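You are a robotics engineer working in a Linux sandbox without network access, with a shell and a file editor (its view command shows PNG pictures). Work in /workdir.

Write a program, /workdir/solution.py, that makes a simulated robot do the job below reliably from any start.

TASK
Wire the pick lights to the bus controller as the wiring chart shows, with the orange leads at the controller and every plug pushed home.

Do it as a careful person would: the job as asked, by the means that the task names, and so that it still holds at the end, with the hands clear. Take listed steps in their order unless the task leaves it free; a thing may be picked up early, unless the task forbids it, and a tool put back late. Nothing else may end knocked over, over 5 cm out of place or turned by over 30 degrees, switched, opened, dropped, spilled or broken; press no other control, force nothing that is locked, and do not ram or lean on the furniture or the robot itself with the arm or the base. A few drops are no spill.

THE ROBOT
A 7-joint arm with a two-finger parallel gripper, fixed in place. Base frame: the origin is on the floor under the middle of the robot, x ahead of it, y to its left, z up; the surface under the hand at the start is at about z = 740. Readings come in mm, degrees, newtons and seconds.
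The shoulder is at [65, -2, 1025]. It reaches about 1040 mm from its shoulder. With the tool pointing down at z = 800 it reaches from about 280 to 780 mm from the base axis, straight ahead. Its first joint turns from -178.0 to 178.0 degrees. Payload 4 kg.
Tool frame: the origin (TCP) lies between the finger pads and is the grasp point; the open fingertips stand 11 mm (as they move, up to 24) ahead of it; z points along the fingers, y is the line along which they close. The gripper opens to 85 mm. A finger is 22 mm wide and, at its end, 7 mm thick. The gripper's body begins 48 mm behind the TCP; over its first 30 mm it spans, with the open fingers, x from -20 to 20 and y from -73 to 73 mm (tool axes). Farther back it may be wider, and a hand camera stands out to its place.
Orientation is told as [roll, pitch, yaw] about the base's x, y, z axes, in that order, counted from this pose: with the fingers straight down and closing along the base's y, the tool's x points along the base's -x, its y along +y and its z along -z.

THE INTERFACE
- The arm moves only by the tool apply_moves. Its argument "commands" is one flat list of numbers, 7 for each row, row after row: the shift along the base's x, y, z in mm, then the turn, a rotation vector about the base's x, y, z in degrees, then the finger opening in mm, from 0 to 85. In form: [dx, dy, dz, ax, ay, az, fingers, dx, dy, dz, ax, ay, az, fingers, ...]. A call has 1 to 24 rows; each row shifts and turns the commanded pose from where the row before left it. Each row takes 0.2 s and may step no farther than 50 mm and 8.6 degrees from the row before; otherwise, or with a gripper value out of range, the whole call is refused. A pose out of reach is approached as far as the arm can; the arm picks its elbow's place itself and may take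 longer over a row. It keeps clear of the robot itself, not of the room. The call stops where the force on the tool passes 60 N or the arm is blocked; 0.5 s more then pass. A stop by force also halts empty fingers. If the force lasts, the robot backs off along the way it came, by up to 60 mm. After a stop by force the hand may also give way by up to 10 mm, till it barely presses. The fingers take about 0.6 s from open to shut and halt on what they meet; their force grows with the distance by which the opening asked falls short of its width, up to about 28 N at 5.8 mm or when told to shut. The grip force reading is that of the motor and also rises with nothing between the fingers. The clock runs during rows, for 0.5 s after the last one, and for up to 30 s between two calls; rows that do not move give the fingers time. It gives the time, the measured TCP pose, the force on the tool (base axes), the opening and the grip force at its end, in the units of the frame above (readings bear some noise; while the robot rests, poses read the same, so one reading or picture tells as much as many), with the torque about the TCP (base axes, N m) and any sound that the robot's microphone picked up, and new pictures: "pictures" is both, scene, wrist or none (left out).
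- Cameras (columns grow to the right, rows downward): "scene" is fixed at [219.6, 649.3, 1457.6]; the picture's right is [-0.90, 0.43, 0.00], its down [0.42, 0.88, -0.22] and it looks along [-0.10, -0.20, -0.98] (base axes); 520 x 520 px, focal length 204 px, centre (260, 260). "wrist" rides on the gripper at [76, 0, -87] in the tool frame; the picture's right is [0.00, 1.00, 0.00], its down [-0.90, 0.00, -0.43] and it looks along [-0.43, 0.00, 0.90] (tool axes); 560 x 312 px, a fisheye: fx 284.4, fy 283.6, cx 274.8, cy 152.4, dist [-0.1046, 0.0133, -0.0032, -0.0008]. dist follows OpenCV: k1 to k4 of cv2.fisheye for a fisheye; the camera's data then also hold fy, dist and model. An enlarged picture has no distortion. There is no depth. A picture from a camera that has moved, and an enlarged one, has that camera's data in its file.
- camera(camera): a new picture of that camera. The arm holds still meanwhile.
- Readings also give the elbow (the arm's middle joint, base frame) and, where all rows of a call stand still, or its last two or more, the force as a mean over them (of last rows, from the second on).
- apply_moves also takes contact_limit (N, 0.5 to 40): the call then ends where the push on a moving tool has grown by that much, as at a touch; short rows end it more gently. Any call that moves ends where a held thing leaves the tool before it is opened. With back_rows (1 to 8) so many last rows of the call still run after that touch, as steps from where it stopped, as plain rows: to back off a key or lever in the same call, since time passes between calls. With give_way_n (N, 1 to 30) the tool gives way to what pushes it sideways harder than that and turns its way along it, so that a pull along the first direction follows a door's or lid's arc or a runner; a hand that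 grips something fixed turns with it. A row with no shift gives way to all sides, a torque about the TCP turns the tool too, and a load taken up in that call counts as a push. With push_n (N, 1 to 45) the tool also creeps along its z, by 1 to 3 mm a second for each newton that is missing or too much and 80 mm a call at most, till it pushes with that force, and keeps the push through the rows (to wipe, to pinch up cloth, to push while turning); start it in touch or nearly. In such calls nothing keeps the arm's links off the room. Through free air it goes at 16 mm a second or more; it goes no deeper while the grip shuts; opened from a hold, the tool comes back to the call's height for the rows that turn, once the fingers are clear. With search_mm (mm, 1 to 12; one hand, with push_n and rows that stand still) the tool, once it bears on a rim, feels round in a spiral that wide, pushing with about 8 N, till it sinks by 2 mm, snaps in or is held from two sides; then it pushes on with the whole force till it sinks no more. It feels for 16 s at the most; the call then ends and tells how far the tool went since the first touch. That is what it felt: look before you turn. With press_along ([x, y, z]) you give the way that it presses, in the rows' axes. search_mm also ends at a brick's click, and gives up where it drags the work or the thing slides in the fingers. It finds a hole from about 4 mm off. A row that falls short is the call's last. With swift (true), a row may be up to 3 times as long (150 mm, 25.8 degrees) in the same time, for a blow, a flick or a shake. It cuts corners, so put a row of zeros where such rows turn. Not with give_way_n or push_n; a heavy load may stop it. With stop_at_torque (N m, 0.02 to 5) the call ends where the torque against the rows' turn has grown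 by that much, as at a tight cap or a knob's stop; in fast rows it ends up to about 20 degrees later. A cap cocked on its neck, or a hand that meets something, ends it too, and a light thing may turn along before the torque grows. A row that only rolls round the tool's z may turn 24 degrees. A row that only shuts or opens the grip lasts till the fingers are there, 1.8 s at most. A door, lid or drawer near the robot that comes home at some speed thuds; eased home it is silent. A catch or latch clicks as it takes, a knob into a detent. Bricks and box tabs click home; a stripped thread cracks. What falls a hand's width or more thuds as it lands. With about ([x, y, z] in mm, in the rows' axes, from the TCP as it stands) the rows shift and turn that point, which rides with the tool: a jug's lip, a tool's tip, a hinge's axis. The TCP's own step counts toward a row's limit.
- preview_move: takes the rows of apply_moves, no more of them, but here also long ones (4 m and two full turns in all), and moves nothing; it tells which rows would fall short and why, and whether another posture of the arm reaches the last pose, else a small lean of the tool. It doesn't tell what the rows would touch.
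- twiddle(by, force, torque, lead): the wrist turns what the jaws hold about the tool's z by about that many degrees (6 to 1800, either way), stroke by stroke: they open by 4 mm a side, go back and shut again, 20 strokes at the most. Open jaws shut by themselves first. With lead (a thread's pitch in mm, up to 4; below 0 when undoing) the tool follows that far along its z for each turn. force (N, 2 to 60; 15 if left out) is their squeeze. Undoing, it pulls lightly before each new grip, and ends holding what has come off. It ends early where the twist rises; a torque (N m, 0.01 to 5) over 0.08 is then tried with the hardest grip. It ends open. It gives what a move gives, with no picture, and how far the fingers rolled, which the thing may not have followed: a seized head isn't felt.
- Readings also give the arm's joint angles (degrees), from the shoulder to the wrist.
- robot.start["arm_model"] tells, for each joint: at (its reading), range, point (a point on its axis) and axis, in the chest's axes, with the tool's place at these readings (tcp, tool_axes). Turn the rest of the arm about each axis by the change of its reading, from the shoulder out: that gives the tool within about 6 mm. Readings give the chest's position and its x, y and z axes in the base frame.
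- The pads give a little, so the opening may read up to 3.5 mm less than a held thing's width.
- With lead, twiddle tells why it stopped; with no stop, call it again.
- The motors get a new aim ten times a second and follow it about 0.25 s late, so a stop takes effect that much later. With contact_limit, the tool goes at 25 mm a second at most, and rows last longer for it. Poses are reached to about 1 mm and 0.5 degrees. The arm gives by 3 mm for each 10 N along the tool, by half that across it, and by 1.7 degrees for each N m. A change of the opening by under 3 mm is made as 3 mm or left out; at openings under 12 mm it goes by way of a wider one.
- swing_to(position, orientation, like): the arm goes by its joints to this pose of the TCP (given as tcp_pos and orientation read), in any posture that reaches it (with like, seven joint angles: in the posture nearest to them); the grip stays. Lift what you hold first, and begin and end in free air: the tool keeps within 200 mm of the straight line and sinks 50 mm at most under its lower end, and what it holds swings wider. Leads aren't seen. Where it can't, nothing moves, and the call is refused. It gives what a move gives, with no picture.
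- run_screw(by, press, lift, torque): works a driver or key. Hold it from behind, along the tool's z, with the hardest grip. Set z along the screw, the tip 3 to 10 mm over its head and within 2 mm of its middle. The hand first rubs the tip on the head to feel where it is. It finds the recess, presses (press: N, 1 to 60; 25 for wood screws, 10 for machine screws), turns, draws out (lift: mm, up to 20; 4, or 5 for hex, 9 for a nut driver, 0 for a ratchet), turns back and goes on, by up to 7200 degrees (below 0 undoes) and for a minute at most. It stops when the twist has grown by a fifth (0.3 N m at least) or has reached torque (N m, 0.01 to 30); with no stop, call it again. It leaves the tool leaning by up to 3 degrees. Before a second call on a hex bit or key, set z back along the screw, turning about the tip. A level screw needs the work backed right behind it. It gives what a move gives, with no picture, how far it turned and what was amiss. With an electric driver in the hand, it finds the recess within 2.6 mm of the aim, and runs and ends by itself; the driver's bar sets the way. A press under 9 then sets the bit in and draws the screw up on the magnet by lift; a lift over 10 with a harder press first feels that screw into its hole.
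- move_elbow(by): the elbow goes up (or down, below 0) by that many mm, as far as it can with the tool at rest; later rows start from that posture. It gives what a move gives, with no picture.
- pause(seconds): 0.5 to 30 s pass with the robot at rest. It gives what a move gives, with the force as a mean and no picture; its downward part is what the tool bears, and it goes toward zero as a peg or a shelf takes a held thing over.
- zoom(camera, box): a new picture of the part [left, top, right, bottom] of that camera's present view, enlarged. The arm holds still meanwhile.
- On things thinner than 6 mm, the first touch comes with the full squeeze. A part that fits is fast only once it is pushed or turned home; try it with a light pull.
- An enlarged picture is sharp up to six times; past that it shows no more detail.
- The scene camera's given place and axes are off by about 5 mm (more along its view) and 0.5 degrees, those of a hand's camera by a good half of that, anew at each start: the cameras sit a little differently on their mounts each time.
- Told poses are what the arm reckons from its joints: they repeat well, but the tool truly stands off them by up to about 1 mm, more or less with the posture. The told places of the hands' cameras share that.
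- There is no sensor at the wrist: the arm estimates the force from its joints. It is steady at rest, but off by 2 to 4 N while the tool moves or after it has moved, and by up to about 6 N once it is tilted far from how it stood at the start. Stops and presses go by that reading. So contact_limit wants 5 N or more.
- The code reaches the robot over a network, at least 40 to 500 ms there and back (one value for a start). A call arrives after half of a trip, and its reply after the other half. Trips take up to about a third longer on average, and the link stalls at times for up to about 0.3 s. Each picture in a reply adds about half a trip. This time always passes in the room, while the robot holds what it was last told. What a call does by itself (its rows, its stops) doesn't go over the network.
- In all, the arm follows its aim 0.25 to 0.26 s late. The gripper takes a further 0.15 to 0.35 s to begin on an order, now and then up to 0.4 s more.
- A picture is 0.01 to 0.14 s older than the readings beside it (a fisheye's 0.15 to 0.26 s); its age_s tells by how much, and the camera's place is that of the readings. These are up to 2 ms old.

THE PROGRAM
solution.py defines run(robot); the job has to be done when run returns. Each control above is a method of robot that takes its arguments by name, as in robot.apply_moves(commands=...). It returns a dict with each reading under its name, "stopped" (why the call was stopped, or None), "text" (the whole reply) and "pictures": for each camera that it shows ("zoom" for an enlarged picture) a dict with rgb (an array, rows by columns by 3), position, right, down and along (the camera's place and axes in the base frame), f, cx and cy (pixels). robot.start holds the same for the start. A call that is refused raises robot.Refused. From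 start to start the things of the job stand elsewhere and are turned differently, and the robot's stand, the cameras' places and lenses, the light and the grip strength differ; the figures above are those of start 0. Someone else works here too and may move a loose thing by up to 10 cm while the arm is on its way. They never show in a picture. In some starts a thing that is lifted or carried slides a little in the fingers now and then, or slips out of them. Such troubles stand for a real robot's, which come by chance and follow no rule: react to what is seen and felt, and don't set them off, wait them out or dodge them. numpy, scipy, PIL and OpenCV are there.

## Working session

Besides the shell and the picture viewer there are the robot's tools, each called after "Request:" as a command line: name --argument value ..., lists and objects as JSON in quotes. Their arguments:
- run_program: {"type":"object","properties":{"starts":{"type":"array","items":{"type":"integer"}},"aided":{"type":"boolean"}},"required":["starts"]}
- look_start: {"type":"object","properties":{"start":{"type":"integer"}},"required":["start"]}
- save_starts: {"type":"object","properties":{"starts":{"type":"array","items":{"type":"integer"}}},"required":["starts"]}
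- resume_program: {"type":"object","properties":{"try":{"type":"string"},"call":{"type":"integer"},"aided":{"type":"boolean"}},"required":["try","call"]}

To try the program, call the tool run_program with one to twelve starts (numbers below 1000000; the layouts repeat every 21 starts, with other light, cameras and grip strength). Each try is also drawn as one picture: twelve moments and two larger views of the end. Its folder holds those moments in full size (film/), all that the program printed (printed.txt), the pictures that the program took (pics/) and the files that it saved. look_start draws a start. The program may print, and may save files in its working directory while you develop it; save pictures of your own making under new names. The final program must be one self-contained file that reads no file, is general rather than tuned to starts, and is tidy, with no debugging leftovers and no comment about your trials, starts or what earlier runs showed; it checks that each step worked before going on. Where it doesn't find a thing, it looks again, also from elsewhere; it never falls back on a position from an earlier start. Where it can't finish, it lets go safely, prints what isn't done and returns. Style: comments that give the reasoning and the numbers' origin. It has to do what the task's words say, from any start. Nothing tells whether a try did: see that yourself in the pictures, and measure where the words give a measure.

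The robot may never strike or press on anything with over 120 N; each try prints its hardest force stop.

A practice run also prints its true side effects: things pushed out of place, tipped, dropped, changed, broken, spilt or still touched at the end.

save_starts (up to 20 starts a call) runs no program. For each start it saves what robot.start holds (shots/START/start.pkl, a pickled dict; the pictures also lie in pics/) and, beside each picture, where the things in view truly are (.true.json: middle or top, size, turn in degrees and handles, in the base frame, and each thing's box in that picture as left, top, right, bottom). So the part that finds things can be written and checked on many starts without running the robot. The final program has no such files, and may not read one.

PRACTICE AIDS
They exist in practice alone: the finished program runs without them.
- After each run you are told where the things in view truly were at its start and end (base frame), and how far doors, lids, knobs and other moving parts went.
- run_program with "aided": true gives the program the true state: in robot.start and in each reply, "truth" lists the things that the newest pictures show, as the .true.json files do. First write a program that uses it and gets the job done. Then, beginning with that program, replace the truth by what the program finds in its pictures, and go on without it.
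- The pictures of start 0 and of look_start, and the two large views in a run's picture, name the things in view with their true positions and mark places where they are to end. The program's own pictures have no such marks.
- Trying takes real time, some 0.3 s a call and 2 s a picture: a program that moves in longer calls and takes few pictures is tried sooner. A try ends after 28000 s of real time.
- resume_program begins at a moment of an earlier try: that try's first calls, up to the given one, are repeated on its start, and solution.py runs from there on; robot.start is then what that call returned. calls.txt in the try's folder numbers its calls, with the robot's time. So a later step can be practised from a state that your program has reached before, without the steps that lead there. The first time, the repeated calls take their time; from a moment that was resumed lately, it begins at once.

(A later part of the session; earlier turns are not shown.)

View /workdir/v/a.png

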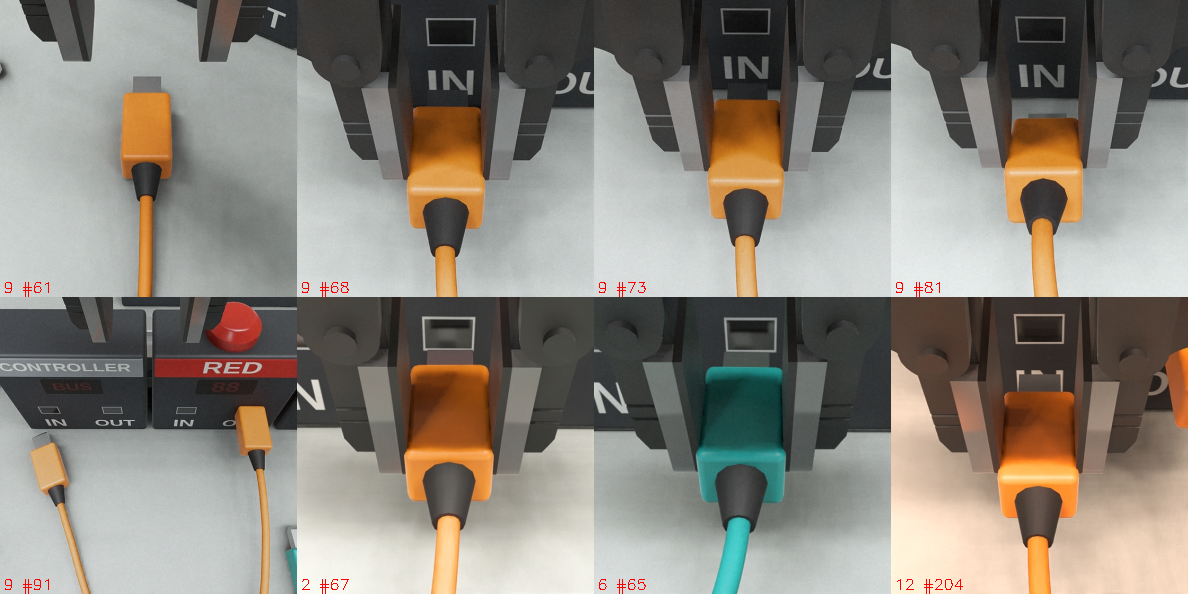

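```bash
cd /workdir && ls src dev runs | head -100 && wc -l src/*.py && cat src/10_head.py src/20_view.py src/30_arm.py
```

```text
dev:
base.py
build.sh
draw.py
ev
kin.py
kin2.py
lg
lib.py
mont.py
mos.py
mv.py
replay.py
run_gather.py
run_v1.py
second.py
spy.py
src_014
stats.py
t2.py
t3.py
t4.py
t5.py
t6.py
t_col.py
t_plan.py
t_survey.py
tile.py

runs:
002_start1
003_start0
004_start0
005_start0
006_start0
007_start0
008_start0
009_start0
010_start0
010_start11
010_start17
010_start8
011_start0
011_start11
011_start17
012_start0
012_start17
013_start0
013_start13
013_start17
013_start18
013_start19
013_start8
014_start0
014_start1
014_start13
014_start17
014_start19
014_start2
014_start3
014_start4
014_start5
014_start8
015_start10
015_start12
015_start14
015_start15
015_start16
015_start2
015_start3
015_start4
015_start6
015_start7
015_start8
015_start9

src:
10_head.py
20_view.py
30_arm.py
40_rail.py
50_chart.py
60_plug.py
70_survey.py
72_space.py
75_order.py
80_hand.py
90_job.py
   75 src/10_head.py
   94 src/20_view.py
  190 src/30_arm.py
  182 src/40_rail.py
   59 src/50_chart.py
  130 src/60_plug.py
  199 src/70_survey.py
   76 src/72_space.py
   67 src/75_order.py
  133 src/80_hand.py
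  398 src/90_job.py
 1603 total
"""Wire the pick lights to the bus controller as the wiring chart shows."""
import functools
import itertools

import cv2
import numpy as np
from scipy import ndimage
from scipy.optimize import least_squares, linear_sum_assignment
from scipy.spatial.transform import Rotation

UP = np.array([0.0, 0.0, 1.0])
BENCH_Z = 740.0                  # given with the task; the fit of the sockets may correct it
BENCH_DOUBT = 0.5
BENCH_DEPTH = 335.0              # from its front edge to the modules, measured in pictures

# The modules, in mm, measured in close-up pictures of the hardware.
MODULES = ("controller", "red", "yellow", "green", "blue", "white")   # left to right
MODULE_PITCH = 100.0
SOCKET_OFFSET = 23.0             # IN lies so far left of a module's middle, OUT right
SOCKET_HEIGHT = 36.0             # above the bench
LABEL_HEIGHT = 89.0              # middle of the coloured name strip

# Hue ranges in degrees after white balance, each centred on the paint's own hue. Orange
# reaches into yellow, as it turns that way when a picture is overexposed.
HUES = {"red": (-12, 12), "orange": (14, 58), "yellow": (43, 62),
        "green": (112, 150), "teal": (162, 197), "blue": (207, 235)}
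LEAD_COLOURS = ("orange", "teal")


class Trouble(Exception):
    """A step failed in a way that further tries will not mend."""


class Mishap(Exception):
    """A step failed; a fresh look and another try may mend it."""


def unit(v):
    return v / np.linalg.norm(v)


def heading(yaw):
    """The level unit vector at this angle (degrees) from the base's x."""
    return np.array([np.cos(np.radians(yaw)), np.sin(np.radians(yaw)), 0.0])


def bearing(v):
    return float(np.degrees(np.arctan2(v[1], v[0])))


def wrap(angle):
    return (angle + 180.0) % 360.0 - 180.0


def turned(rotvec):
    return Rotation.from_rotvec(rotvec, degrees=True).as_matrix()


def turn_between(a, b):
    """The rotation vector (degrees, base axes) that takes axes a to axes b."""
    return Rotation.from_matrix(b @ a.T).as_rotvec(degrees=True)


FINGERS_DOWN = np.diag([-1.0, 1.0, -1.0])


def axes_of(orientation):
    """The tool's axes (as columns) for a reading of roll, pitch and yaw."""
    return Rotation.from_euler("xyz", orientation, degrees=True).as_matrix() @ FINGERS_DOWN


def facing(yaw, lean=0.0):
    """Tool axes with the camera looking toward yaw and the fingers leaning that way."""
    return axes_of([0.0, -lean, yaw])


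# ---------------------------------------------------------------- pictures

class View:
    """A picture with its camera's geometry. fault is the camera's offset on its mount
    (shift in mm, turn in degrees, both in the camera's axes)."""

    def __init__(self, picture, fault=np.zeros(6), gain=None):
        self.picture = picture
        told = np.array([picture["right"], picture["down"], picture["along"]], float).T
        u, _, vt = np.linalg.svd(told)
        told = u @ vt
        self.axes = told @ turned(fault[3:])
        self.origin = np.asarray(picture["position"], float) + told @ fault[:3]
        self.focal = np.array([picture["f"], picture.get("fy", picture["f"])], float)
        self.centre = np.array([picture["cx"], picture["cy"]], float)
        self.dist = picture["dist"] if picture.get("model") == "fisheye" else None
        self.gain = gain
        self._rgb, self._tints = None, {}

    def _bend(self, angle):
        k, a2 = self.dist, angle * angle
        return angle * (1 + a2 * (k[0] + a2 * (k[1] + a2 * (k[2] + a2 * k[3]))))

    def pixels(self, points):
        c = (np.asarray(points, float) - self.origin) @ self.axes
        if self.dist is None:
            scale = 1 / np.maximum(c[..., 2], 1e-3)
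        else:
            r = np.maximum(np.hypot(c[..., 0], c[..., 1]), 1e-9)
            scale = self._bend(np.minimum(np.arctan2(r, c[..., 2]), 1.4)) / r
        return self.centre + self.focal * c[..., :2] * scale[..., None]

    def rays(self, pixels):
        xy = (np.asarray(pixels, float) - self.centre) / self.focal
        depth = np.ones(xy.shape[:-1])
        if self.dist is not None:
            r = np.maximum(np.hypot(xy[..., 0], xy[..., 1]), 1e-9)
            grid = np.linspace(0, 1.4, 300)
            angle = np.interp(r, self._bend(grid), grid)
            xy, depth = xy * (np.sin(angle) / r)[..., None], np.cos(angle)
        d = np.concatenate([xy, depth[..., None]], -1) @ self.axes.T
        return d / np.linalg.norm(d, axis=-1, keepdims=True)

    def on_plane(self, pixels, point, normal=UP):
        d = self.rays(pixels)
        return self.origin + d * (((point - self.origin) @ normal) / (d @ normal))[..., None]

    def sample(self, image, points, border=0.0):
        """The image's values at a two-dimensional array of points in space."""
        uv = self.pixels(points).astype(np.float32)
        return cv2.remap(image, uv[..., 0], uv[..., 1], cv2.INTER_LINEAR, borderValue=border)

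    def shows(self, points, margin=0.0):
        uv, size = self.pixels(points), self.picture["rgb"].shape[1::-1]
        return np.all((uv >= margin) & (uv <= np.array(size) - 1 - margin), axis=-1)

    @property
    def rgb(self):
        """Colours from 0 to 1, with the camera's colour cast taken out."""
        if self._rgb is None:
            raw = np.asarray(self.picture["rgb"], np.float32) / 255
            self._rgb = raw / (colour_cast(raw) if self.gain is None else self.gain)
        return self._rgb

    def tint(self, colour):
        """How strongly each pixel has this colour, from 0 to 1, whether lit or shaded.
        "black" stands for the plugs' boots."""
        if colour not in self._tints:
            smooth = cv2.GaussianBlur(self.rgb, (0, 0), 0.6)
            hue, saturation, value = cv2.split(cv2.cvtColor(smooth, cv2.COLOR_RGB2HSV))
            strength = saturation * value / (value + 0.06)      # dark pixels' hue is noise
            if colour == "black":
                tint = np.clip((0.5 - value) / 0.3, 0, 1) * np.clip((0.42 - strength) / 0.2, 0, 1)
            else:
                low, high = HUES[colour]
                tint = ((hue - low) % 360 < high - low) * np.clip((strength - 0.1) / 0.36, 0, 1)
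            self._tints[colour] = tint.astype(np.float32)
        return self._tints[colour]


def colour_cast(raw):
    """The tint of the bright, nearly grey pixels: mostly the grey bench."""
    px = raw[::3, ::3].reshape(-1, 3)
    top = px.max(1)
    grey = px[(top > 0.35) & (top < 0.98) & (top - px.min(1) < 0.28 * top)]
    if len(grey) < 200:
        return np.ones(3, np.float32)
    return np.median(grey / grey.mean(1, keepdims=True), 0).astype(np.float32)


def plane_grid(origin, across, down, xs, ys):
    return origin + np.asarray(xs)[None, :, None] * across + np.asarray(ys)[:, None, None] * down


# ---------------------------------------------------------------- the arm

class Chain:
    """The arm's kinematics, from the model that comes with the start readings."""

    def __init__(self, start):
        model = start["arm_model"]
        chest, axes = np.array(start["chest position"]), np.array(start["chest axes"])
        self.at = np.array(model["at"], float)
        self.limits = np.array(model["range"], float)
        self.points = chest + np.array(model["point"]) @ axes
        self.axes = np.array(model["axis"]) @ axes
        self.tcp = chest + np.array(model["tcp"]) @ axes
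        self.tool = (np.array(model["tool_axes"]) @ axes).T
        self.shoulder, elbow, wrist = self.points[[1, 3, 5]]
        self.span = np.linalg.norm(elbow - self.shoulder) + np.linalg.norm(wrist - elbow)
        self.hand_length = np.linalg.norm(self.tcp - wrist)

    def forward(self, joints):
        """The TCP, the tool's axes, and each joint's point and axis."""
        steps = turned(self.axes * (np.asarray(joints) - self.at)[:, None])
        rot, shift, points, axes = np.eye(3), np.zeros(3), [], []
        for step, point, axis in zip(steps, self.points, self.axes):
            points.append(rot @ point + shift)
            axes.append(rot @ axis)
            shift = shift + rot @ (point - step @ point)
            rot = rot @ step
        return rot @ self.tcp + shift, rot @ self.tool, np.array(points), np.array(axes)

    def track(self, joints, position, tool, steps=12):
        """The joints after a straight move made, as the robot does, with least joint motion."""
        joints = np.array(joints, float)
        for left in range(steps, 0, -1):
            tcp, now, points, axes = self.forward(joints)
            jacobian = np.vstack([np.cross(axes, tcp - points).T / 300, axes.T])
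            wish = np.r_[(position - tcp) / 300, np.radians(turn_between(now, tool))] / left
            damped = jacobian @ jacobian.T + 1e-3 * np.eye(6)
            joints += np.degrees(jacobian.T @ np.linalg.solve(damped, wish))
        return joints

    def swivel(self, joints):
        """How far (degrees) the elbow is swung to the right of its highest place, and the
        radius of its circle as far as that bears on its height."""
        shoulder, elbow, wrist = self.forward(joints)[2][[1, 3, 5]]
        line = unit(wrist - shoulder)
        top = unit(UP - line * line[2])
        up, right = (elbow - shoulder) @ top, (elbow - shoulder) @ np.cross(line, top)
        return np.degrees(np.arctan2(right, up)), np.hypot(right, up) * top[2]

    def slack(self, position, tool):
        """How many mm the arm could still stretch at this pose."""
        wrist = position - self.hand_length * tool[:, 2]
        return self.span - np.linalg.norm(wrist - self.shoulder)


class Arm:
    """Moves the tool to poses in the base frame and takes the hand camera's pictures."""

    # With the elbow swung out this far (degrees), all work poses are clear of the joints' limits.
    # It goes to the right, as the robot's mast stands on the left.
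    SWIVEL = 47.0

    def __init__(self, robot):
        self.robot = robot
        self.chain = Chain(robot.start)
        self.opening = 85.0
        self.fault = np.zeros(6)
        self.sounds = ""
        self.note(robot.start)
        self.lens = robot.start["pictures"]["wrist"]
        self.gain = colour_cast(np.asarray(self.lens["rgb"], np.float32) / 255)
        view = View(self.lens)
        self.mount = self.tool.T @ (view.origin - self.position), self.tool.T @ view.axes

    def note(self, reply):
        self.reply = reply
        self.sounds += "".join(line for line in reply["text"].splitlines() if "heard" in line)
        self.position = np.array(reply["tcp_pos"], float)
        self.tool = axes_of(reply["orientation"])
        self.force = np.array(reply["force"], float)
        self.width = reply["gripper_width"]
        self.joints = np.array(reply["joint angles"], float)
        return reply

    def heard(self, sound):
        """Whether there was such a sound since this was last asked."""
        there = sound in self.sounds
        self.sounds = self.sounds.replace(sound, "")
        return there

    def off(self, position, tool=None):
        """How far the tool is from a pose, with a degree counted as a mm."""
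        turn = 0 if tool is None else np.linalg.norm(turn_between(self.tool, tool))
        return max(np.linalg.norm(self.position - position), turn)

    def rows(self, rows, **options):
        """Runs rows of shift, turn and opening; a stop ends them."""
        for first in range(0, len(rows), 24):
            flat = [float(x) for row in rows[first:first + 24] for x in row]
            if self.note(self.robot.apply_moves(commands=flat, **options))["stopped"]:
                break
        return self.reply

    def row(self, shift=(0, 0, 0), turn=(0, 0, 0)):
        return [*shift, *turn, self.opening]

    def path(self, *poses, step=45.0, **options):
        """Straight moves through the poses, each a position or a (position, axes) pair."""
        rows, position, tool = [], self.position, self.tool
        for pose in poses:
            goal, axes = pose if isinstance(pose, tuple) else (pose, tool)
            shift, turn = goal - position, turn_between(tool, axes)
            count = int(max(np.linalg.norm(shift) / step, np.linalg.norm(turn) / 8)) + 1
            rows += [self.row(shift / count, turn / count)] * count
            position, tool = goal, axes
        return self.rows(rows + [self.row()], **options)

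    def travel(self, position, tool, **options):
        """A long straight move. The elbow drifts on the way, so it is first set such that
        it is swung out by about the wanted angle on average."""
        now, radius = self.chain.swivel(self.joints)
        then, _ = self.chain.swivel(self.chain.track(self.joints, position, tool))
        if now > 0 and not (30 < then < 68 and now > 25):
            goal = np.clip(self.SWIVEL - (then - now) / 2, 30, 75)
            rise = radius * (np.cos(np.radians(goal)) - np.cos(np.radians(now)))
            if abs(rise) > 10:
                try:
                    self.note(self.robot.move_elbow(by=float(rise)))
                except self.robot.Refused:
                    pass        # the robot then picks the elbow's place itself
        return self.path((position, tool), **options)

    def grip(self, opening):
        self.opening = float(opening)
        return self.rows([self.row()])

    def flip_wrist(self):
        """As the arm starts, joint 7 is at its end stop just where the camera faces the
        modules. With the wrist flipped it is in mid range there. The flip goes by way of a
        straight wrist, high and close to the base."""
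        azimuth = min(bearing(self.position - self.chain.shoulder), 50)
        for joints in ([azimuth, 0, 0, 115, 0, 10, self.joints[6]],
                       [azimuth, 0, 0, 115, -115, -8, 0],
                       [azimuth - 35, 32, -75, 105, -115, -55, -40]):
            for nudge in range(8):      # the robot's planner may refuse one pose and take the next
                like = np.array(joints, float) + nudge * np.array([0, 0, 0, -0.5, 0, 0, 0.7])
                tcp, tool, _, _ = self.chain.forward(like)
                angles = Rotation.from_matrix(tool @ FINGERS_DOWN).as_euler("xyz", degrees=True)
                try:
                    self.note(self.robot.swing_to(position=tcp.tolist(), like=like.tolist(),
                                                  orientation=angles.tolist()))
                    break
                except self.robot.Refused:
                    continue

    def camera_pose(self, eye, tool):
        """The tool pose that puts the camera at eye."""
        return eye - tool @ self.mount[0], tool

    def look(self):
        return View(self.robot.camera(camera="wrist")["pictures"]["wrist"], self.fault, self.gain)

    def zoom(self, points):
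        """An enlarged picture that takes in these points."""
        axes = self.tool @ self.mount[1]
        lens = dict(self.lens, position=self.position + self.tool @ self.mount[0],
                    right=axes[:, 0], down=axes[:, 1], along=axes[:, 2])
        uv = View(lens, self.fault).pixels(np.reshape(points, (-1, 3)))
        size = np.array(self.lens["rgb"].shape[1::-1])
        middle = np.clip((uv.min(0) + uv.max(0)) / 2, 12, size - 12)
        half = np.maximum(np.ptp(uv, axis=0) / 2, 12)
        box = np.r_[np.maximum(middle - half, 0), np.minimum(middle + half, size)]
        reply = self.robot.zoom(camera="wrist", box=[int(round(x)) for x in box])
        return View(reply["pictures"]["zoom"], self.fault, self.gain)

    def look_down(self, point, yaw, height, half, back=0.0, aside=0.0):
        """An enlarged picture of the bench for half mm round a point, from as nearly above it
        as the arm reaches, or from so far back and aside. The fingers hide what lies over 34
        degrees ahead of their own direction, so they are made to point at the point."""
        inward = heading(bearing(self.chain.shoulder - point))
        for nearer, slant in ((0, 7), (40, 7), (70, 12), (90, 20), (120, 28), (160, 37)):
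            behind = max(back, height * np.tan(np.radians(slant)))
            eye = (point + height * UP + nearer * inward
                   - behind * heading(yaw) + aside * heading(yaw + 90))
            pose = self.camera_pose(eye, facing(yaw, np.degrees(np.arctan2(behind, height)) - 2))
            if self.chain.slack(*pose) > 20:
                break
        self.travel(*pose)
        return self.zoom([point + side * half * heading(yaw + 90) for side in (-1, 1)])
```

```bash
cd /workdir && cat src/60_plug.py src/90_job.py
```

```text
# ---------------------------------------------------------------- a plug and its pose

# A plug in its own axes (x to the tip, y across, z up; origin in the middle of the body), in mm.
BODY = np.array([16.0, 9.4, 7.9])    # half sizes
ROUNDING = 1.6                       # of the body's edges
TIP = np.array([27.5, 5.8, 4.2])     # its end, half width and half height
BOOT = ((-16.0, 5.7), (-28.0, 3.5))  # the black cone behind the body: place and radius
SIGNS = np.array(list(itertools.product((-1, 1), repeat=3)), float)
CIRCLE = np.array([[0, np.cos(a), np.sin(a)] for a in np.arange(16) * np.pi / 8])
BALL = np.array([unit(np.array(d, float)) for d in itertools.product((-1, 0, 1), repeat=3) if any(d)])
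SHAPES = {
    "body": (SIGNS[:, None] * (BODY - ROUNDING) + ROUNDING * BALL).reshape(-1, 3),
    "boot": np.concatenate([[x, 0, 0] + r * CIRCLE for x, r in BOOT]),
    "tip": np.array([[TIP[0] if s[0] > 0 else BODY[0], *(s[1:] * TIP[1:])] for s in SIGNS]),
}


class Plug:
    def __init__(self, colour, centre, axes):
        self.colour, self.centre, self.axes = colour, np.array(centre, float), axes

    @classmethod
    def lying(cls, colour, centre, yaw):
        return cls(colour, centre, turned(yaw * UP))

    @property
    def yaw(self):
        return bearing(self.axes[:, 0])

    def points(self, local):
        return self.centre + np.asarray(local, float) @ self.axes.T

    def moved(self, change):
        """Shifted (mm) and turned (degrees) in its own axes."""
        return Plug(self.colour, self.points(change[:3]), self.axes @ turned(change[3:]))

    def outline(self, view, part):
        """The corners of a part's outline in a picture: in the plug's axes, and as pixels."""
        uv = view.pixels(self.points(SHAPES[part])).astype(np.float32)
        order = cv2.convexHull(uv, returnPoints=False).ravel()
        return SHAPES[part][order], uv[order]


def inside(polygon, pixels, margin):
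    """Which pixels lie in a convex outline, or within margin of it."""
    edge = np.roll(polygon, -1, 0) - polygon
    normal = np.c_[edge[:, 1], -edge[:, 0]] / np.maximum(np.hypot(*edge.T), 1e-6)[:, None]
    return (np.einsum("pek,ek->pe", pixels[:, None] - polygon, normal) < margin).all(1)


def edge_matches(view, plug, reach):
    """Looks for the body's and the boot's outlines within reach mm of where this pose puts
    them. Gives outline points in the plug's axes, their outward normals in the picture (scaled
    to mm), the pixels found, and how many points were looked for."""
    scale = view.focal[0] / ((plug.centre - view.origin) @ view.axes[:, 2])
    outlines = {part: plug.outline(view, part) for part in SHAPES}
    eye = (view.origin - plug.centre) @ plug.axes[:, 0]
    hidden_by = {"body": ["boot"] * int(eye < -BODY[0]) + ["tip"] * int(eye > BODY[0]),
                 "boot": ["body"] * int(eye >= -BODY[0])}
    found, sought = [], 0
    for part, colour in (("body", plug.colour), ("boot", "black")):
        local, uv = outlines[part]
        local, uv = np.r_[local, local[:1]], np.r_[uv, uv[:1]]
        run = np.r_[0, np.cumsum(np.hypot(*np.diff(uv, axis=0).T))]
        at = np.arange(0.5 * scale, run[-1], scale)
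        k = np.searchsorted(run, at) - 1
        points = local[k] + (local[k + 1] - local[k]) * ((at - run[k]) / np.diff(run)[k])[:, None]
        along = (uv[k + 1] - uv[k]) / np.diff(run)[k, None]
        normal, pixels = np.c_[along[:, 1], -along[:, 0]], view.pixels(plug.points(points))
        keep = view.shows(plug.points(points), 2)
        for other in hidden_by[part]:
            keep &= ~inside(outlines[other][1], pixels, 0.7 * scale)
        if not keep.any():
            continue
        points, normal, pixels = points[keep], normal[keep], pixels[keep]
        step = max(0.08, 0.3 / scale)
        window = int(max(0.7, 1.5 / scale) / step)
        offsets = np.arange(-int(reach / step) - window, int(reach / step) + window + 1) * step
        probe = (pixels[:, None] + scale * offsets[:, None] * normal[:, None]).astype(np.float32)
        profile = cv2.remap(view.tint(colour), probe[..., 0], probe[..., 1], cv2.INTER_LINEAR,
                            borderMode=cv2.BORDER_REPLICATE)
        kernel = np.r_[np.ones(window), 0, -np.ones(window)] / window
        drop = ndimage.correlate1d(profile, kernel, axis=1)[:, window:-window]
        offsets = offsets[window:-window]
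        best = (drop * (1 - 0.3 * (offsets / reach) ** 2)).argmax(1)
        clear = drop[np.arange(len(best)), best] > 0.3
        seen = pixels + scale * offsets[best, None] * normal
        found.append(np.c_[points, normal / scale, seen][clear])
        sought += len(points)
    table = np.concatenate(found) if found else np.zeros((0, 7))
    return table[:, :3], table[:, 3:5], table[:, 5:], sought


def fit_plug(views, guess, doubt, reaches=(5.0, 3.0, 1.5, 0.8)):
    """The pose whose outlines fit the pictures best, and the share of them that was found.
    doubt says how far off the guess may be, in each of its own three shifts and turns."""
    def misses(change):
        plug = guess.moved(change)
        return np.concatenate([((view.pixels(plug.points(p)) - seen) * normal).sum(1)
                               for view, (p, normal, seen, _) in zip(views, matches)])

    change, doubt = np.zeros(6), np.asarray(doubt, float)
    for reach in reaches:
        matches = [edge_matches(view, guess.moved(change), reach) for view in views]
        for _ in range(4):
            miss = misses(change)
            slope = np.array([misses(change + d) - miss for d in 0.01 * np.eye(6)]).T / 0.01
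            # Neighbouring points err together, so each counts for little: as if 0.8 mm off.
            weight = 1 / (1 + (miss / (0.3 * reach)) ** 2) / 0.8 ** 2
            normal_matrix = slope.T @ (slope * weight[:, None]) + np.diag(doubt ** -2)
            change -= np.linalg.solve(normal_matrix, slope.T @ (weight * miss) + change / doubt ** 2)
    sought = sum(match[3] for match in matches)
    return guess.moved(change), float((np.abs(misses(change)) < 0.5 * reaches[-1]).sum() / max(sought, 1))



def locate(views, guess):
    """A plug's pose from two pictures, and the share of its outlines that was found. The guess
    has it on the bench along the last picture's line of sight, but it may lie on other leads."""
    sight = views[-1].origin - guess.centre
    best = None
    for raised in (0, 7, 14, 22, 30):
        start = Plug(guess.colour, guess.centre + sight * raised / sight[2], guess.axes)
        fitted = fit_plug(views, start, (5, 5, 3, 6, 8, 10))
        if best is None or fitted[1] > best[1]:
            best = fitted
        if best[1] > 0.75:
            break
    return best


# ---------------------------------------------------------------- the job

HOME_GAP = 2.2           # the latch takes 4.5 mm before home; pictures tell the gap to about 1 mm
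GIVE = 0.55              # mm by which the arm yields to each newton of a level push


class Job:
    def __init__(self, arm, rail, links):
        self.arm, self.rail, self.links = arm, rail, links
        self.colours = {socket: colour for *ends, colour in links for socket in ends}
        self.other_end = {ends[k]: ends[1 - k] for *ends, _ in links for k in (0, 1)}
        self.seated = {}        # socket: colour of the plug in it
        self.doubtful = set()   # sockets that need a look
        self.pushed = []        # sockets whose plug was pushed from behind, once for each time
        self.loose = []         # the plugs on the bench, as last seen
        self.pairs = []         # the plugs that share a cable, as last seen
        self.failures = []      # places where a plug could not be taken
        self.dragged = []       # where leads were gripped and dragged since a plug was last taken
        self.held = None        # the plug between the fingers, in the tool's axes

    # -- looking

    def open_sockets(self, colour):
        return [s for s in range(12) if self.colours[s] == colour and s not in self.seated]

    def others(self, plug):
        seated = [seated_plug(self.rail, *entry) for entry in self.seated.items()]
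        return seated + [p for p in self.loose if np.linalg.norm((p.centre - plug.centre)[:2]) > 12]

    def survey(self, attempt):
        """Finds the loose plugs from up to three places above the bench, which differ from
        attempt to attempt. Gives the pictures."""
        arm, rail = self.arm, self.rail
        ahead, aside = ((-150, 0), (-90, 135), (-220, -135), (-60, -70), (-240, 70))[attempt % 5]
        stations = np.array([270.0, 0.0, -270.0]) + aside
        known = [rail.place(plug.centre)[1] for plug in self.loose]
        wanted = {min(stations, key=lambda s: abs(s - left)) for left in known}
        if attempt:
            wanted = set(stations)
        side = np.sign(rail.place(arm.position)[1])
        tops, found = [], {colour: [] for colour in LEAD_COLOURS}
        for left in sorted(stations, key=lambda s: (s not in wanted, -side * s)):
            view = arm.look_down(rail.point(ahead, left, 0), rail.yaw, 380, 280)
            tops.append(TopView(view, rail, self.seated))
            for colour in LEAD_COLOURS:
                for plug, sureness in find_plugs(tops[-1], colour):
                    steep = unit(view.origin - plug.centre)[2]
                    if rail.place(plug.centre)[0] > -BENCH_DEPTH - 60:
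                        found[colour] = distinct(found[colour] + [(plug, sureness * steep ** 2)])
            wanted.discard(left)
            if not wanted and all(sum(sureness > 0.5 for _, sureness in found[c])
                                  >= len(self.open_sockets(c)) for c in LEAD_COLOURS):
                break
        self.loose = [plug for c in LEAD_COLOURS for plug, _ in found[c][:len(self.open_sockets(c))]]
        return tops

    def next_step(self, tops):
        """The plug to take next and its socket. A lead with one end in is finished first."""
        rail, leads, mates, pairs = self.rail, [], [], []
        for colour in LEAD_COLOURS:
            loose = [plug for plug in self.loose if plug.colour == colour]
            if not loose:
                continue
            waiting = [s for s in self.open_sockets(colour) if self.other_end[s] in self.seated]
            ends = [seated_plug(rail, self.other_end[s], colour) for s in waiting] + loose
            ranked = rank_pairings(tops, ends, len(waiting + self.open_sockets(colour)), self.pairs)
            for i, j in next(way for _, way in ranked if all(j >= len(waiting) for _, j in way)):
                if j < len(ends):
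                    pairs.append((ends[i], ends[j]))
                if i < len(waiting) and j < len(ends):
                    mates.append((ends[j], waiting[i]))
                elif len(waiting) <= i < len(ends):     # an unseen end comes out when it is pulled
                    leads.append((ends[i], ends[j if j < len(ends) else i]))
        self.pairs = pairs
        if mates:
            return min(mates, key=lambda mate: self.failed_at(mate[0]))
        if not leads:
            raise Mishap("no loose plug is in sight")

        @functools.lru_cache(None)
        def awkward(plug):
            view = max((top.view for top in tops), key=lambda v: unit(v.origin - plug.centre)[2])
            return self.failed_at(plug) / 2 + (
                is_covered(view, plug)
                or choose_lean(self.arm.chain, rail, plug, self.others(plug)) is None)

        links = [link for link in self.links if self.seated.keys().isdisjoint(link[:2])]
        return plan_order(rail, leads, links, awkward)

    def failed_at(self, plug):
        return sum(np.linalg.norm((plug.centre - place)[:2]) < 10 for place in self.failures)

    def find_again(self, plug):
        """A close picture from above, and the plug as it shows there."""
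        view = self.arm.look_down(plug.centre, self.rail.yaw, 250, 150)
        top = TopView(view, self.rail, self.seated)
        for found, _ in find_plugs(top, plug.colour):
            if np.linalg.norm(found.centre - plug.centre) < 15:
                return top, found
        body = plane_grid(plug.centre, *plug.axes.T[:2], range(-12, 13, 4), range(-6, 7, 3))
        if (view.sample(view.tint(plug.colour), body) > 0.2).mean() < 0.5:
            raise Mishap("the plug is no longer where it was seen")
        return top, plug

    def look_round(self, plug, mate):
        """The plug's surroundings, from three pictures that take in its whole lead."""
        rail = self.rail
        ends = [end.points([-90, 0, 0]) for end in (plug, mate or plug)]
        ahead, left, _ = rail.place(np.mean(ends, 0))
        middle = rail.point(np.clip(ahead, -170, -100), left, 0)
        side = 125 * np.sign(rail.place(self.arm.position)[1] - left + 0.1)
        views = [self.arm.look_down(middle, rail.yaw, 350, 240, back, aside)
                 for back, aside in ((0, 0), (180, side), (180, -side))]
        return Surroundings(views, rail, middle, plug, mate, self.others(plug))

    def gaps(self, sockets):
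        """For each socket, how far its plug stands out from home, or None if it is empty.
        Unless the plug is plainly home, a second picture is taken from another side."""
        arm, rail, fits = self.arm, self.rail, {socket: [(0.5, None)] for socket in sockets}
        for group in sorted({socket // 4 for socket in sockets}):
            middle = module_left(2 * group + 0.5)
            unclear = [socket for socket in sockets if socket // 4 == group]
            for back, aside, lean in ((110, 0, 8), (160, -50 * np.sign(middle + 1), 22)):
                eye = rail.point(-back, middle + aside, 250)
                arm.travel(*arm.camera_pose(eye, facing(rail.yaw, lean)))
                view = arm.zoom(rail.box([-50, 0], [middle - 95, middle + 95], [SOCKET_HEIGHT]))
                for socket, out in itertools.product(list(unclear), (1.0, 8.0)):
                    home = seated_plug(rail, socket, self.colours[socket])
                    plug, share = fit_plug([view], home.moved(np.r_[-out, np.zeros(5)]),
                                           (5, 0.7, 0.3, 1, 1.5, 1.5))
                    off = (plug.centre - home.centre) @ home.axes
                    if abs(off[1]) < 2.5 and off[0] < 3:
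                        fits[socket].append((share, -off[0]))
                        if share > 0.65 and -off[0] < HOME_GAP and socket in unclear:
                            unclear.remove(socket)
                if not unclear:
                    break
        return {socket: max(found, key=lambda fit: fit[0])[1] for socket, found in fits.items()}

    def inspect(self):
        """Looks at the doubtful sockets, and pushes home any plug that stands out."""
        gaps, self.doubtful = self.gaps(self.doubtful), set()
        for socket, gap in gaps.items():
            self.seated.pop(socket, None)
            if gap is not None:
                self.seated[socket] = self.colours[socket]
                if gap > HOME_GAP and self.pushed.count(socket) < 3:
                    self.doubtful.add(socket)
        for socket in sorted(self.doubtful):
            self.pushed.append(socket)
            self.push_from_behind(socket, gaps[socket])

    # -- moves

    def approach(self, position, tool, opening=PICK_OPENING):
        """Comes to the hovering place before a grasp pose, from above."""
        hover = position - HOVER * tool[:, 2]
        above = np.r_[hover[:2], max(hover[2], self.rail.bench + 150)]
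        self.arm.opening = opening
        self.arm.travel(above, tool)
        self.arm.path((hover, tool))
        if self.arm.off(hover, tool) > 6:
            raise Mishap("the arm did not reach the place")

    def lower_and_grip(self, position, tool):
        arm = self.arm
        arm.path((position - 45 * tool[:, 2], tool), position - 24 * tool[:, 2], step=25)
        arm.path((position, tool), step=5, contact_limit=9)
        if arm.off(position) > 4:
            raise Mishap("the fingers came down on something")
        arm.grip(0)

    def let_go(self):
        """Opens the fingers, no wider than is needed, and draws them back along themselves."""
        arm = self.arm
        self.held = None
        if arm.opening == 0:
            arm.grip(PICK_OPENING if arm.width > 8 else CABLE_OPENING)
        rise = self.rail.bench + 135 - arm.position[2]
        if rise > 0:
            arm.path(arm.position + rise * arm.tool[:, 2] / arm.tool[2, 2], step=20)

    def shift_lead(self, around, plug, anchor):
        """Drags a plug out into the open. Tells whether there was a way to do that."""
        arm = self.arm
        plan = plan_shift(arm.chain, around, plug, self.others(plug), anchor, self.dragged)
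        if plan is None:
            return False
        start, end, opening = plan
        self.dragged.append(start[0] + FINGERTIP * start[1][:, 2])
        self.approach(*start, opening)
        self.lower_and_grip(*start)
        # A seated plug comes out at about 12 N: the drag is slow and ends at half of that.
        if arm.width > 1:
            arm.path(start[0] + 5 * UP, (end[0] + 2 * UP, end[1]), end, step=3.5, contact_limit=6.5)
        self.let_go()
        return True

    def pick(self, top, plug, lean, along):
        """Takes a plug from the bench by its flanks, so far ahead of its middle. Without along,
        its surroundings have not been looked into, and it must lie free. Tells whether
        something may lie over its front."""
        arm, rail = self.arm, self.rail
        self.approach(*grasp_pose(plug.centre, plug.yaw, lean, rail.bench + 2))
        view = arm.zoom(plug.points(SIGNS * [50, 50, 0]))
        seen, share = locate([view, top.view], plug)
        if share < 0.5 or (along is not None and np.linalg.norm((seen.centre - plug.centre)[:2]) > 12):
            raise Mishap("the plug is no longer where it was seen")
        if along is None and is_covered(view, seen):
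            raise Mishap("a cable lies over the plug")
        floor = rail.bench + (2.0 if strays(view, seen, -20, 16, 25) < 10 else OVER_CABLE)
        self.lower_and_grip(*grasp_pose(seen.points([along or 0, 0, 0]), seen.yaw, lean,
                                        max(floor, seen.centre[2] - 6)))
        if abs(arm.width - 2 * BODY[1]) > 1.5:
            raise Mishap(f"the fingers shut to {arm.width:.1f} mm, which is not a plug's width")
        # The flat pads centre the plug and square it; only its pitch stays as it was.
        forward = unit(arm.tool.T @ seen.axes[:, 0] * [1, 0, 1])
        self.held = Plug(seen.colour, (seen.centre - arm.position) @ arm.tool * [1, 0, 1],
                         np.c_[forward, [0, 1, 0], np.cross(forward, [0, 1, 0])])
        return strays(view, seen, 8, 45, 11) > 10

    def in_hand(self):
        arm, held = self.arm, self.held
        return Plug(held.colour, arm.position + arm.tool @ held.centre, arm.tool @ held.axes)

    def pose_for(self, centre, axes=None):
        """The tool pose that puts the held plug there: with these axes, or else square to the face."""
        tool = (turned(self.rail.yaw * UP) if axes is None else axes) @ self.held.axes.T
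        return centre - tool @ self.held.centre, tool

    def check_hold(self):
        if abs(self.arm.width - 2 * BODY[1]) > 3:
            self.held = None
            raise Mishap("the plug slipped out of the fingers")

    def measure_hold(self):
        """Finds the held plug in a picture. Between the pads it can only slide and pitch."""
        arm, guess = self.arm, self.in_hand()
        view = arm.zoom(guess.points(SIGNS * [38, 22, 10]))
        plug, share = fit_plug([view], guess, (4, 1, 3, 1, 10, 1))
        if share < 0.45:
            raise Mishap("the plug was not seen between the fingers")
        self.held = Plug(plug.colour, (plug.centre - arm.position) @ arm.tool, arm.tool.T @ plug.axes)

    def carry(self, socket, tip_covered):
        """Brings the held plug in front of a socket, with its tip 12 mm from the face. If
        something lies over its tip, it is first drawn back from under that."""
        arm, rail, plug = self.arm, self.rail, self.in_hand()
        drawn = plug.centre + 4 * UP - (26 if tip_covered else 4) * heading(plug.yaw)
        ahead, left, _ = rail.place(drawn)
        lifted = rail.point(min(ahead, -60), left, CARRY_HEIGHT)
        arm.path(self.pose_for(drawn, plug.axes), self.pose_for(lifted, plug.axes), step=15)
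        self.check_hold()
        arm.travel(*self.pose_for(rail.point(-65, socket_left(socket), CARRY_HEIGHT)), step=20)
        self.check_hold()
        before = rail.socket(socket) - (TIP[0] + 12) * rail.ahead
        arm.path(self.pose_for(before + 25 * UP), self.pose_for(before), step=12)
        self.check_hold()

    def press(self, travel):
        """Goes so far toward the face, and on by steps till the latch snaps (at about 25 N) or
        nothing gives. The arm is then relaxed, or it would spring forward once it lets go."""
        arm, ahead = self.arm, self.rail.ahead
        arm.heard("snap")
        aim, latched = arm.position @ ahead, False
        for push in (travel + 11 * GIVE, 4, 4, 4):
            count = int(push / 3.5) + 1
            arm.rows([arm.row(push / count * ahead)] * count + [arm.row()])
            aim += push
            latched = arm.heard("snap")
            if latched or arm.reply["stopped"] or (self.held is not None and not self.entered()):
                break
        arm.rows([arm.row(-np.clip(aim - arm.position @ ahead - 1, 0, 20) * ahead), arm.row()])
        return latched

    def entered(self):
        """Whether the held plug's tip is in a socket, rather than against the face."""
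        return self.rail.place(self.in_hand().centre)[0] > -BODY[0] - 9

    def insert(self, socket):
        """Pushes the held plug into the socket in front of it. Tells whether it latched."""
        arm, rail = self.arm, self.rail
        home = seated_plug(rail, socket, self.held.colour)
        for higher in (0.3, 0.3, 1.3, -0.7):
            self.measure_hold()
            arm.path(self.pose_for(home.centre - 16 * rail.ahead + higher * UP), step=8)
            self.check_hold()
            latched = self.press(16)
            if latched or self.entered():
                return latched
            arm.path(arm.position - 12 * rail.ahead, step=8)        # it met the rim
            self.check_hold()
        raise Mishap("the plug did not enter the socket")

    def push_from_behind(self, socket, gap):
        """Where friction is too weak to latch a plug: with the fingers shut on the boot, their
        edges bear on the back of the body."""
        arm, rail = self.arm, self.rail
        boot = rail.socket(socket) - (gap + 2 * BODY[0] + FINGER_HALF_WIDTH + 2) * rail.ahead
        poses = [grasp_pose(boot, rail.yaw, lean, boot[2] - 8) for lean in (5, 12, 20, 30)]
        pose = next((pose for pose in poses if arm.chain.slack(*pose) > 30), poses[-1])
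        self.approach(*pose)
        self.lower_and_grip(*pose)
        self.press(gap + 2)
        self.let_go()

    def set_down(self, place):
        """Lays a held plug on the bench again, so that it does not fall."""
        ahead, left, _ = self.rail.place(place)
        spot = self.rail.point(min(ahead, -70), left, BODY[2] + 3)
        self.arm.path(self.pose_for(self.in_hand().centre - 25 * self.rail.ahead + 20 * UP),
                      self.pose_for(spot + (CARRY_HEIGHT - 10) * UP), step=20)
        self.arm.path(self.pose_for(spot), step=5, contact_limit=8)

    def plug_in(self, plug, socket):
        """One try at a plug: it goes into its socket, or is dragged to where it can be taken.
        After three drags, or where none is possible, it is taken as it lies."""
        mate = next((pair[1 - pair.index(plug)] for pair in self.pairs if plug in pair), None)
        top, plug = self.find_again(plug)
        lean, along = choose_lean(self.arm.chain, self.rail, plug, self.others(plug), socket), None
        if lean is None or is_covered(top.view, plug) or self.failed_at(plug):
            around = self.look_round(plug, mate)
            room, along = max(
                (min(around.room(plug.points([x, 0, 0]), plug.yaw, PICK_OPENING, True), 4), x)
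                for x in (0, -7))
            blocked = (room < 1 or self.failed_at(plug) > 1) and len(self.dragged) % 4 < 3
            anchored = mate is not None and self.other_end[socket] in self.seated
            anchor = mate.points([BOOT[1][0], 0, 0]) if anchored else None
            if (lean is None or blocked) and self.shift_lead(around, plug, anchor):
                return
        if lean is None:
            raise Mishap("there is no room to take the plug")
        self.dragged = []
        self.carry(socket, self.pick(top, plug, lean, along))
        self.doubtful.add(socket)
        if self.insert(socket):
            self.doubtful.discard(socket)
        self.seated[socket] = plug.colour
        self.let_go()

    def wire(self):
        """Plugs in lead by lead, with a fresh look at the bench before each plug, and ends with
        a look at all sockets."""
        attempt, checked = 0, False
        for _ in range(70):
            plug = None
            try:
                if self.arm.heard("pop"):           # a plug was pulled out
                    self.doubtful.update(self.seated)
                if len(self.seated) == 12 and not checked:
                    self.doubtful.update(self.seated)
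                checked = len(self.seated) == 12
                if self.doubtful:
                    self.inspect()
                    continue
                if checked:
                    return
                tops = self.survey(attempt)
                attempt = 0 if len(self.loose) + len(self.seated) == 12 else attempt + 1
                if attempt % 5 == 2:                # a missing plug may be in its socket
                    self.doubtful.update(range(12))
                if attempt == 0 or attempt > 2:
                    plug, socket = self.next_step(tops)
                    self.plug_in(plug, socket)
            except (Mishap, self.arm.robot.Refused):
                if plug is not None:
                    self.failures.append(plug.centre)
                if self.held is not None:
                    self.set_down(plug.centre)
                self.let_go()
        raise Trouble("the plugs could not all be put in")

    def stand_clear(self):
        self.let_go()
        self.arm.travel(self.rail.point(-170, 0, 280), facing(self.rail.yaw, 10))


def run(robot):
    arm = Arm(robot)
    first_view = View(arm.lens, gain=arm.gain)
    try:
        arm.flip_wrist()
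        rail = find_rail(arm, first_view)
        links = read_chart(arm, rail)
        job = Job(arm, measure_rail(arm, rail), links)
    except Trouble as trouble:
        print(f"Nothing is wired: {trouble}.")
        return
    try:
        job.wire()
    except Trouble as trouble:
        print(f"Not finished: {trouble}.")
    job.stand_clear()
    faults = [f"{socket_name(s)} has no plug" for s in range(12) if s not in job.seated]
    faults += [f"{socket_name(s)} may not be home" for s in job.seated if job.pushed.count(s) >= 3]
    print("; ".join(faults) or "All six leads are in as the chart shows, and every plug is home.")
```

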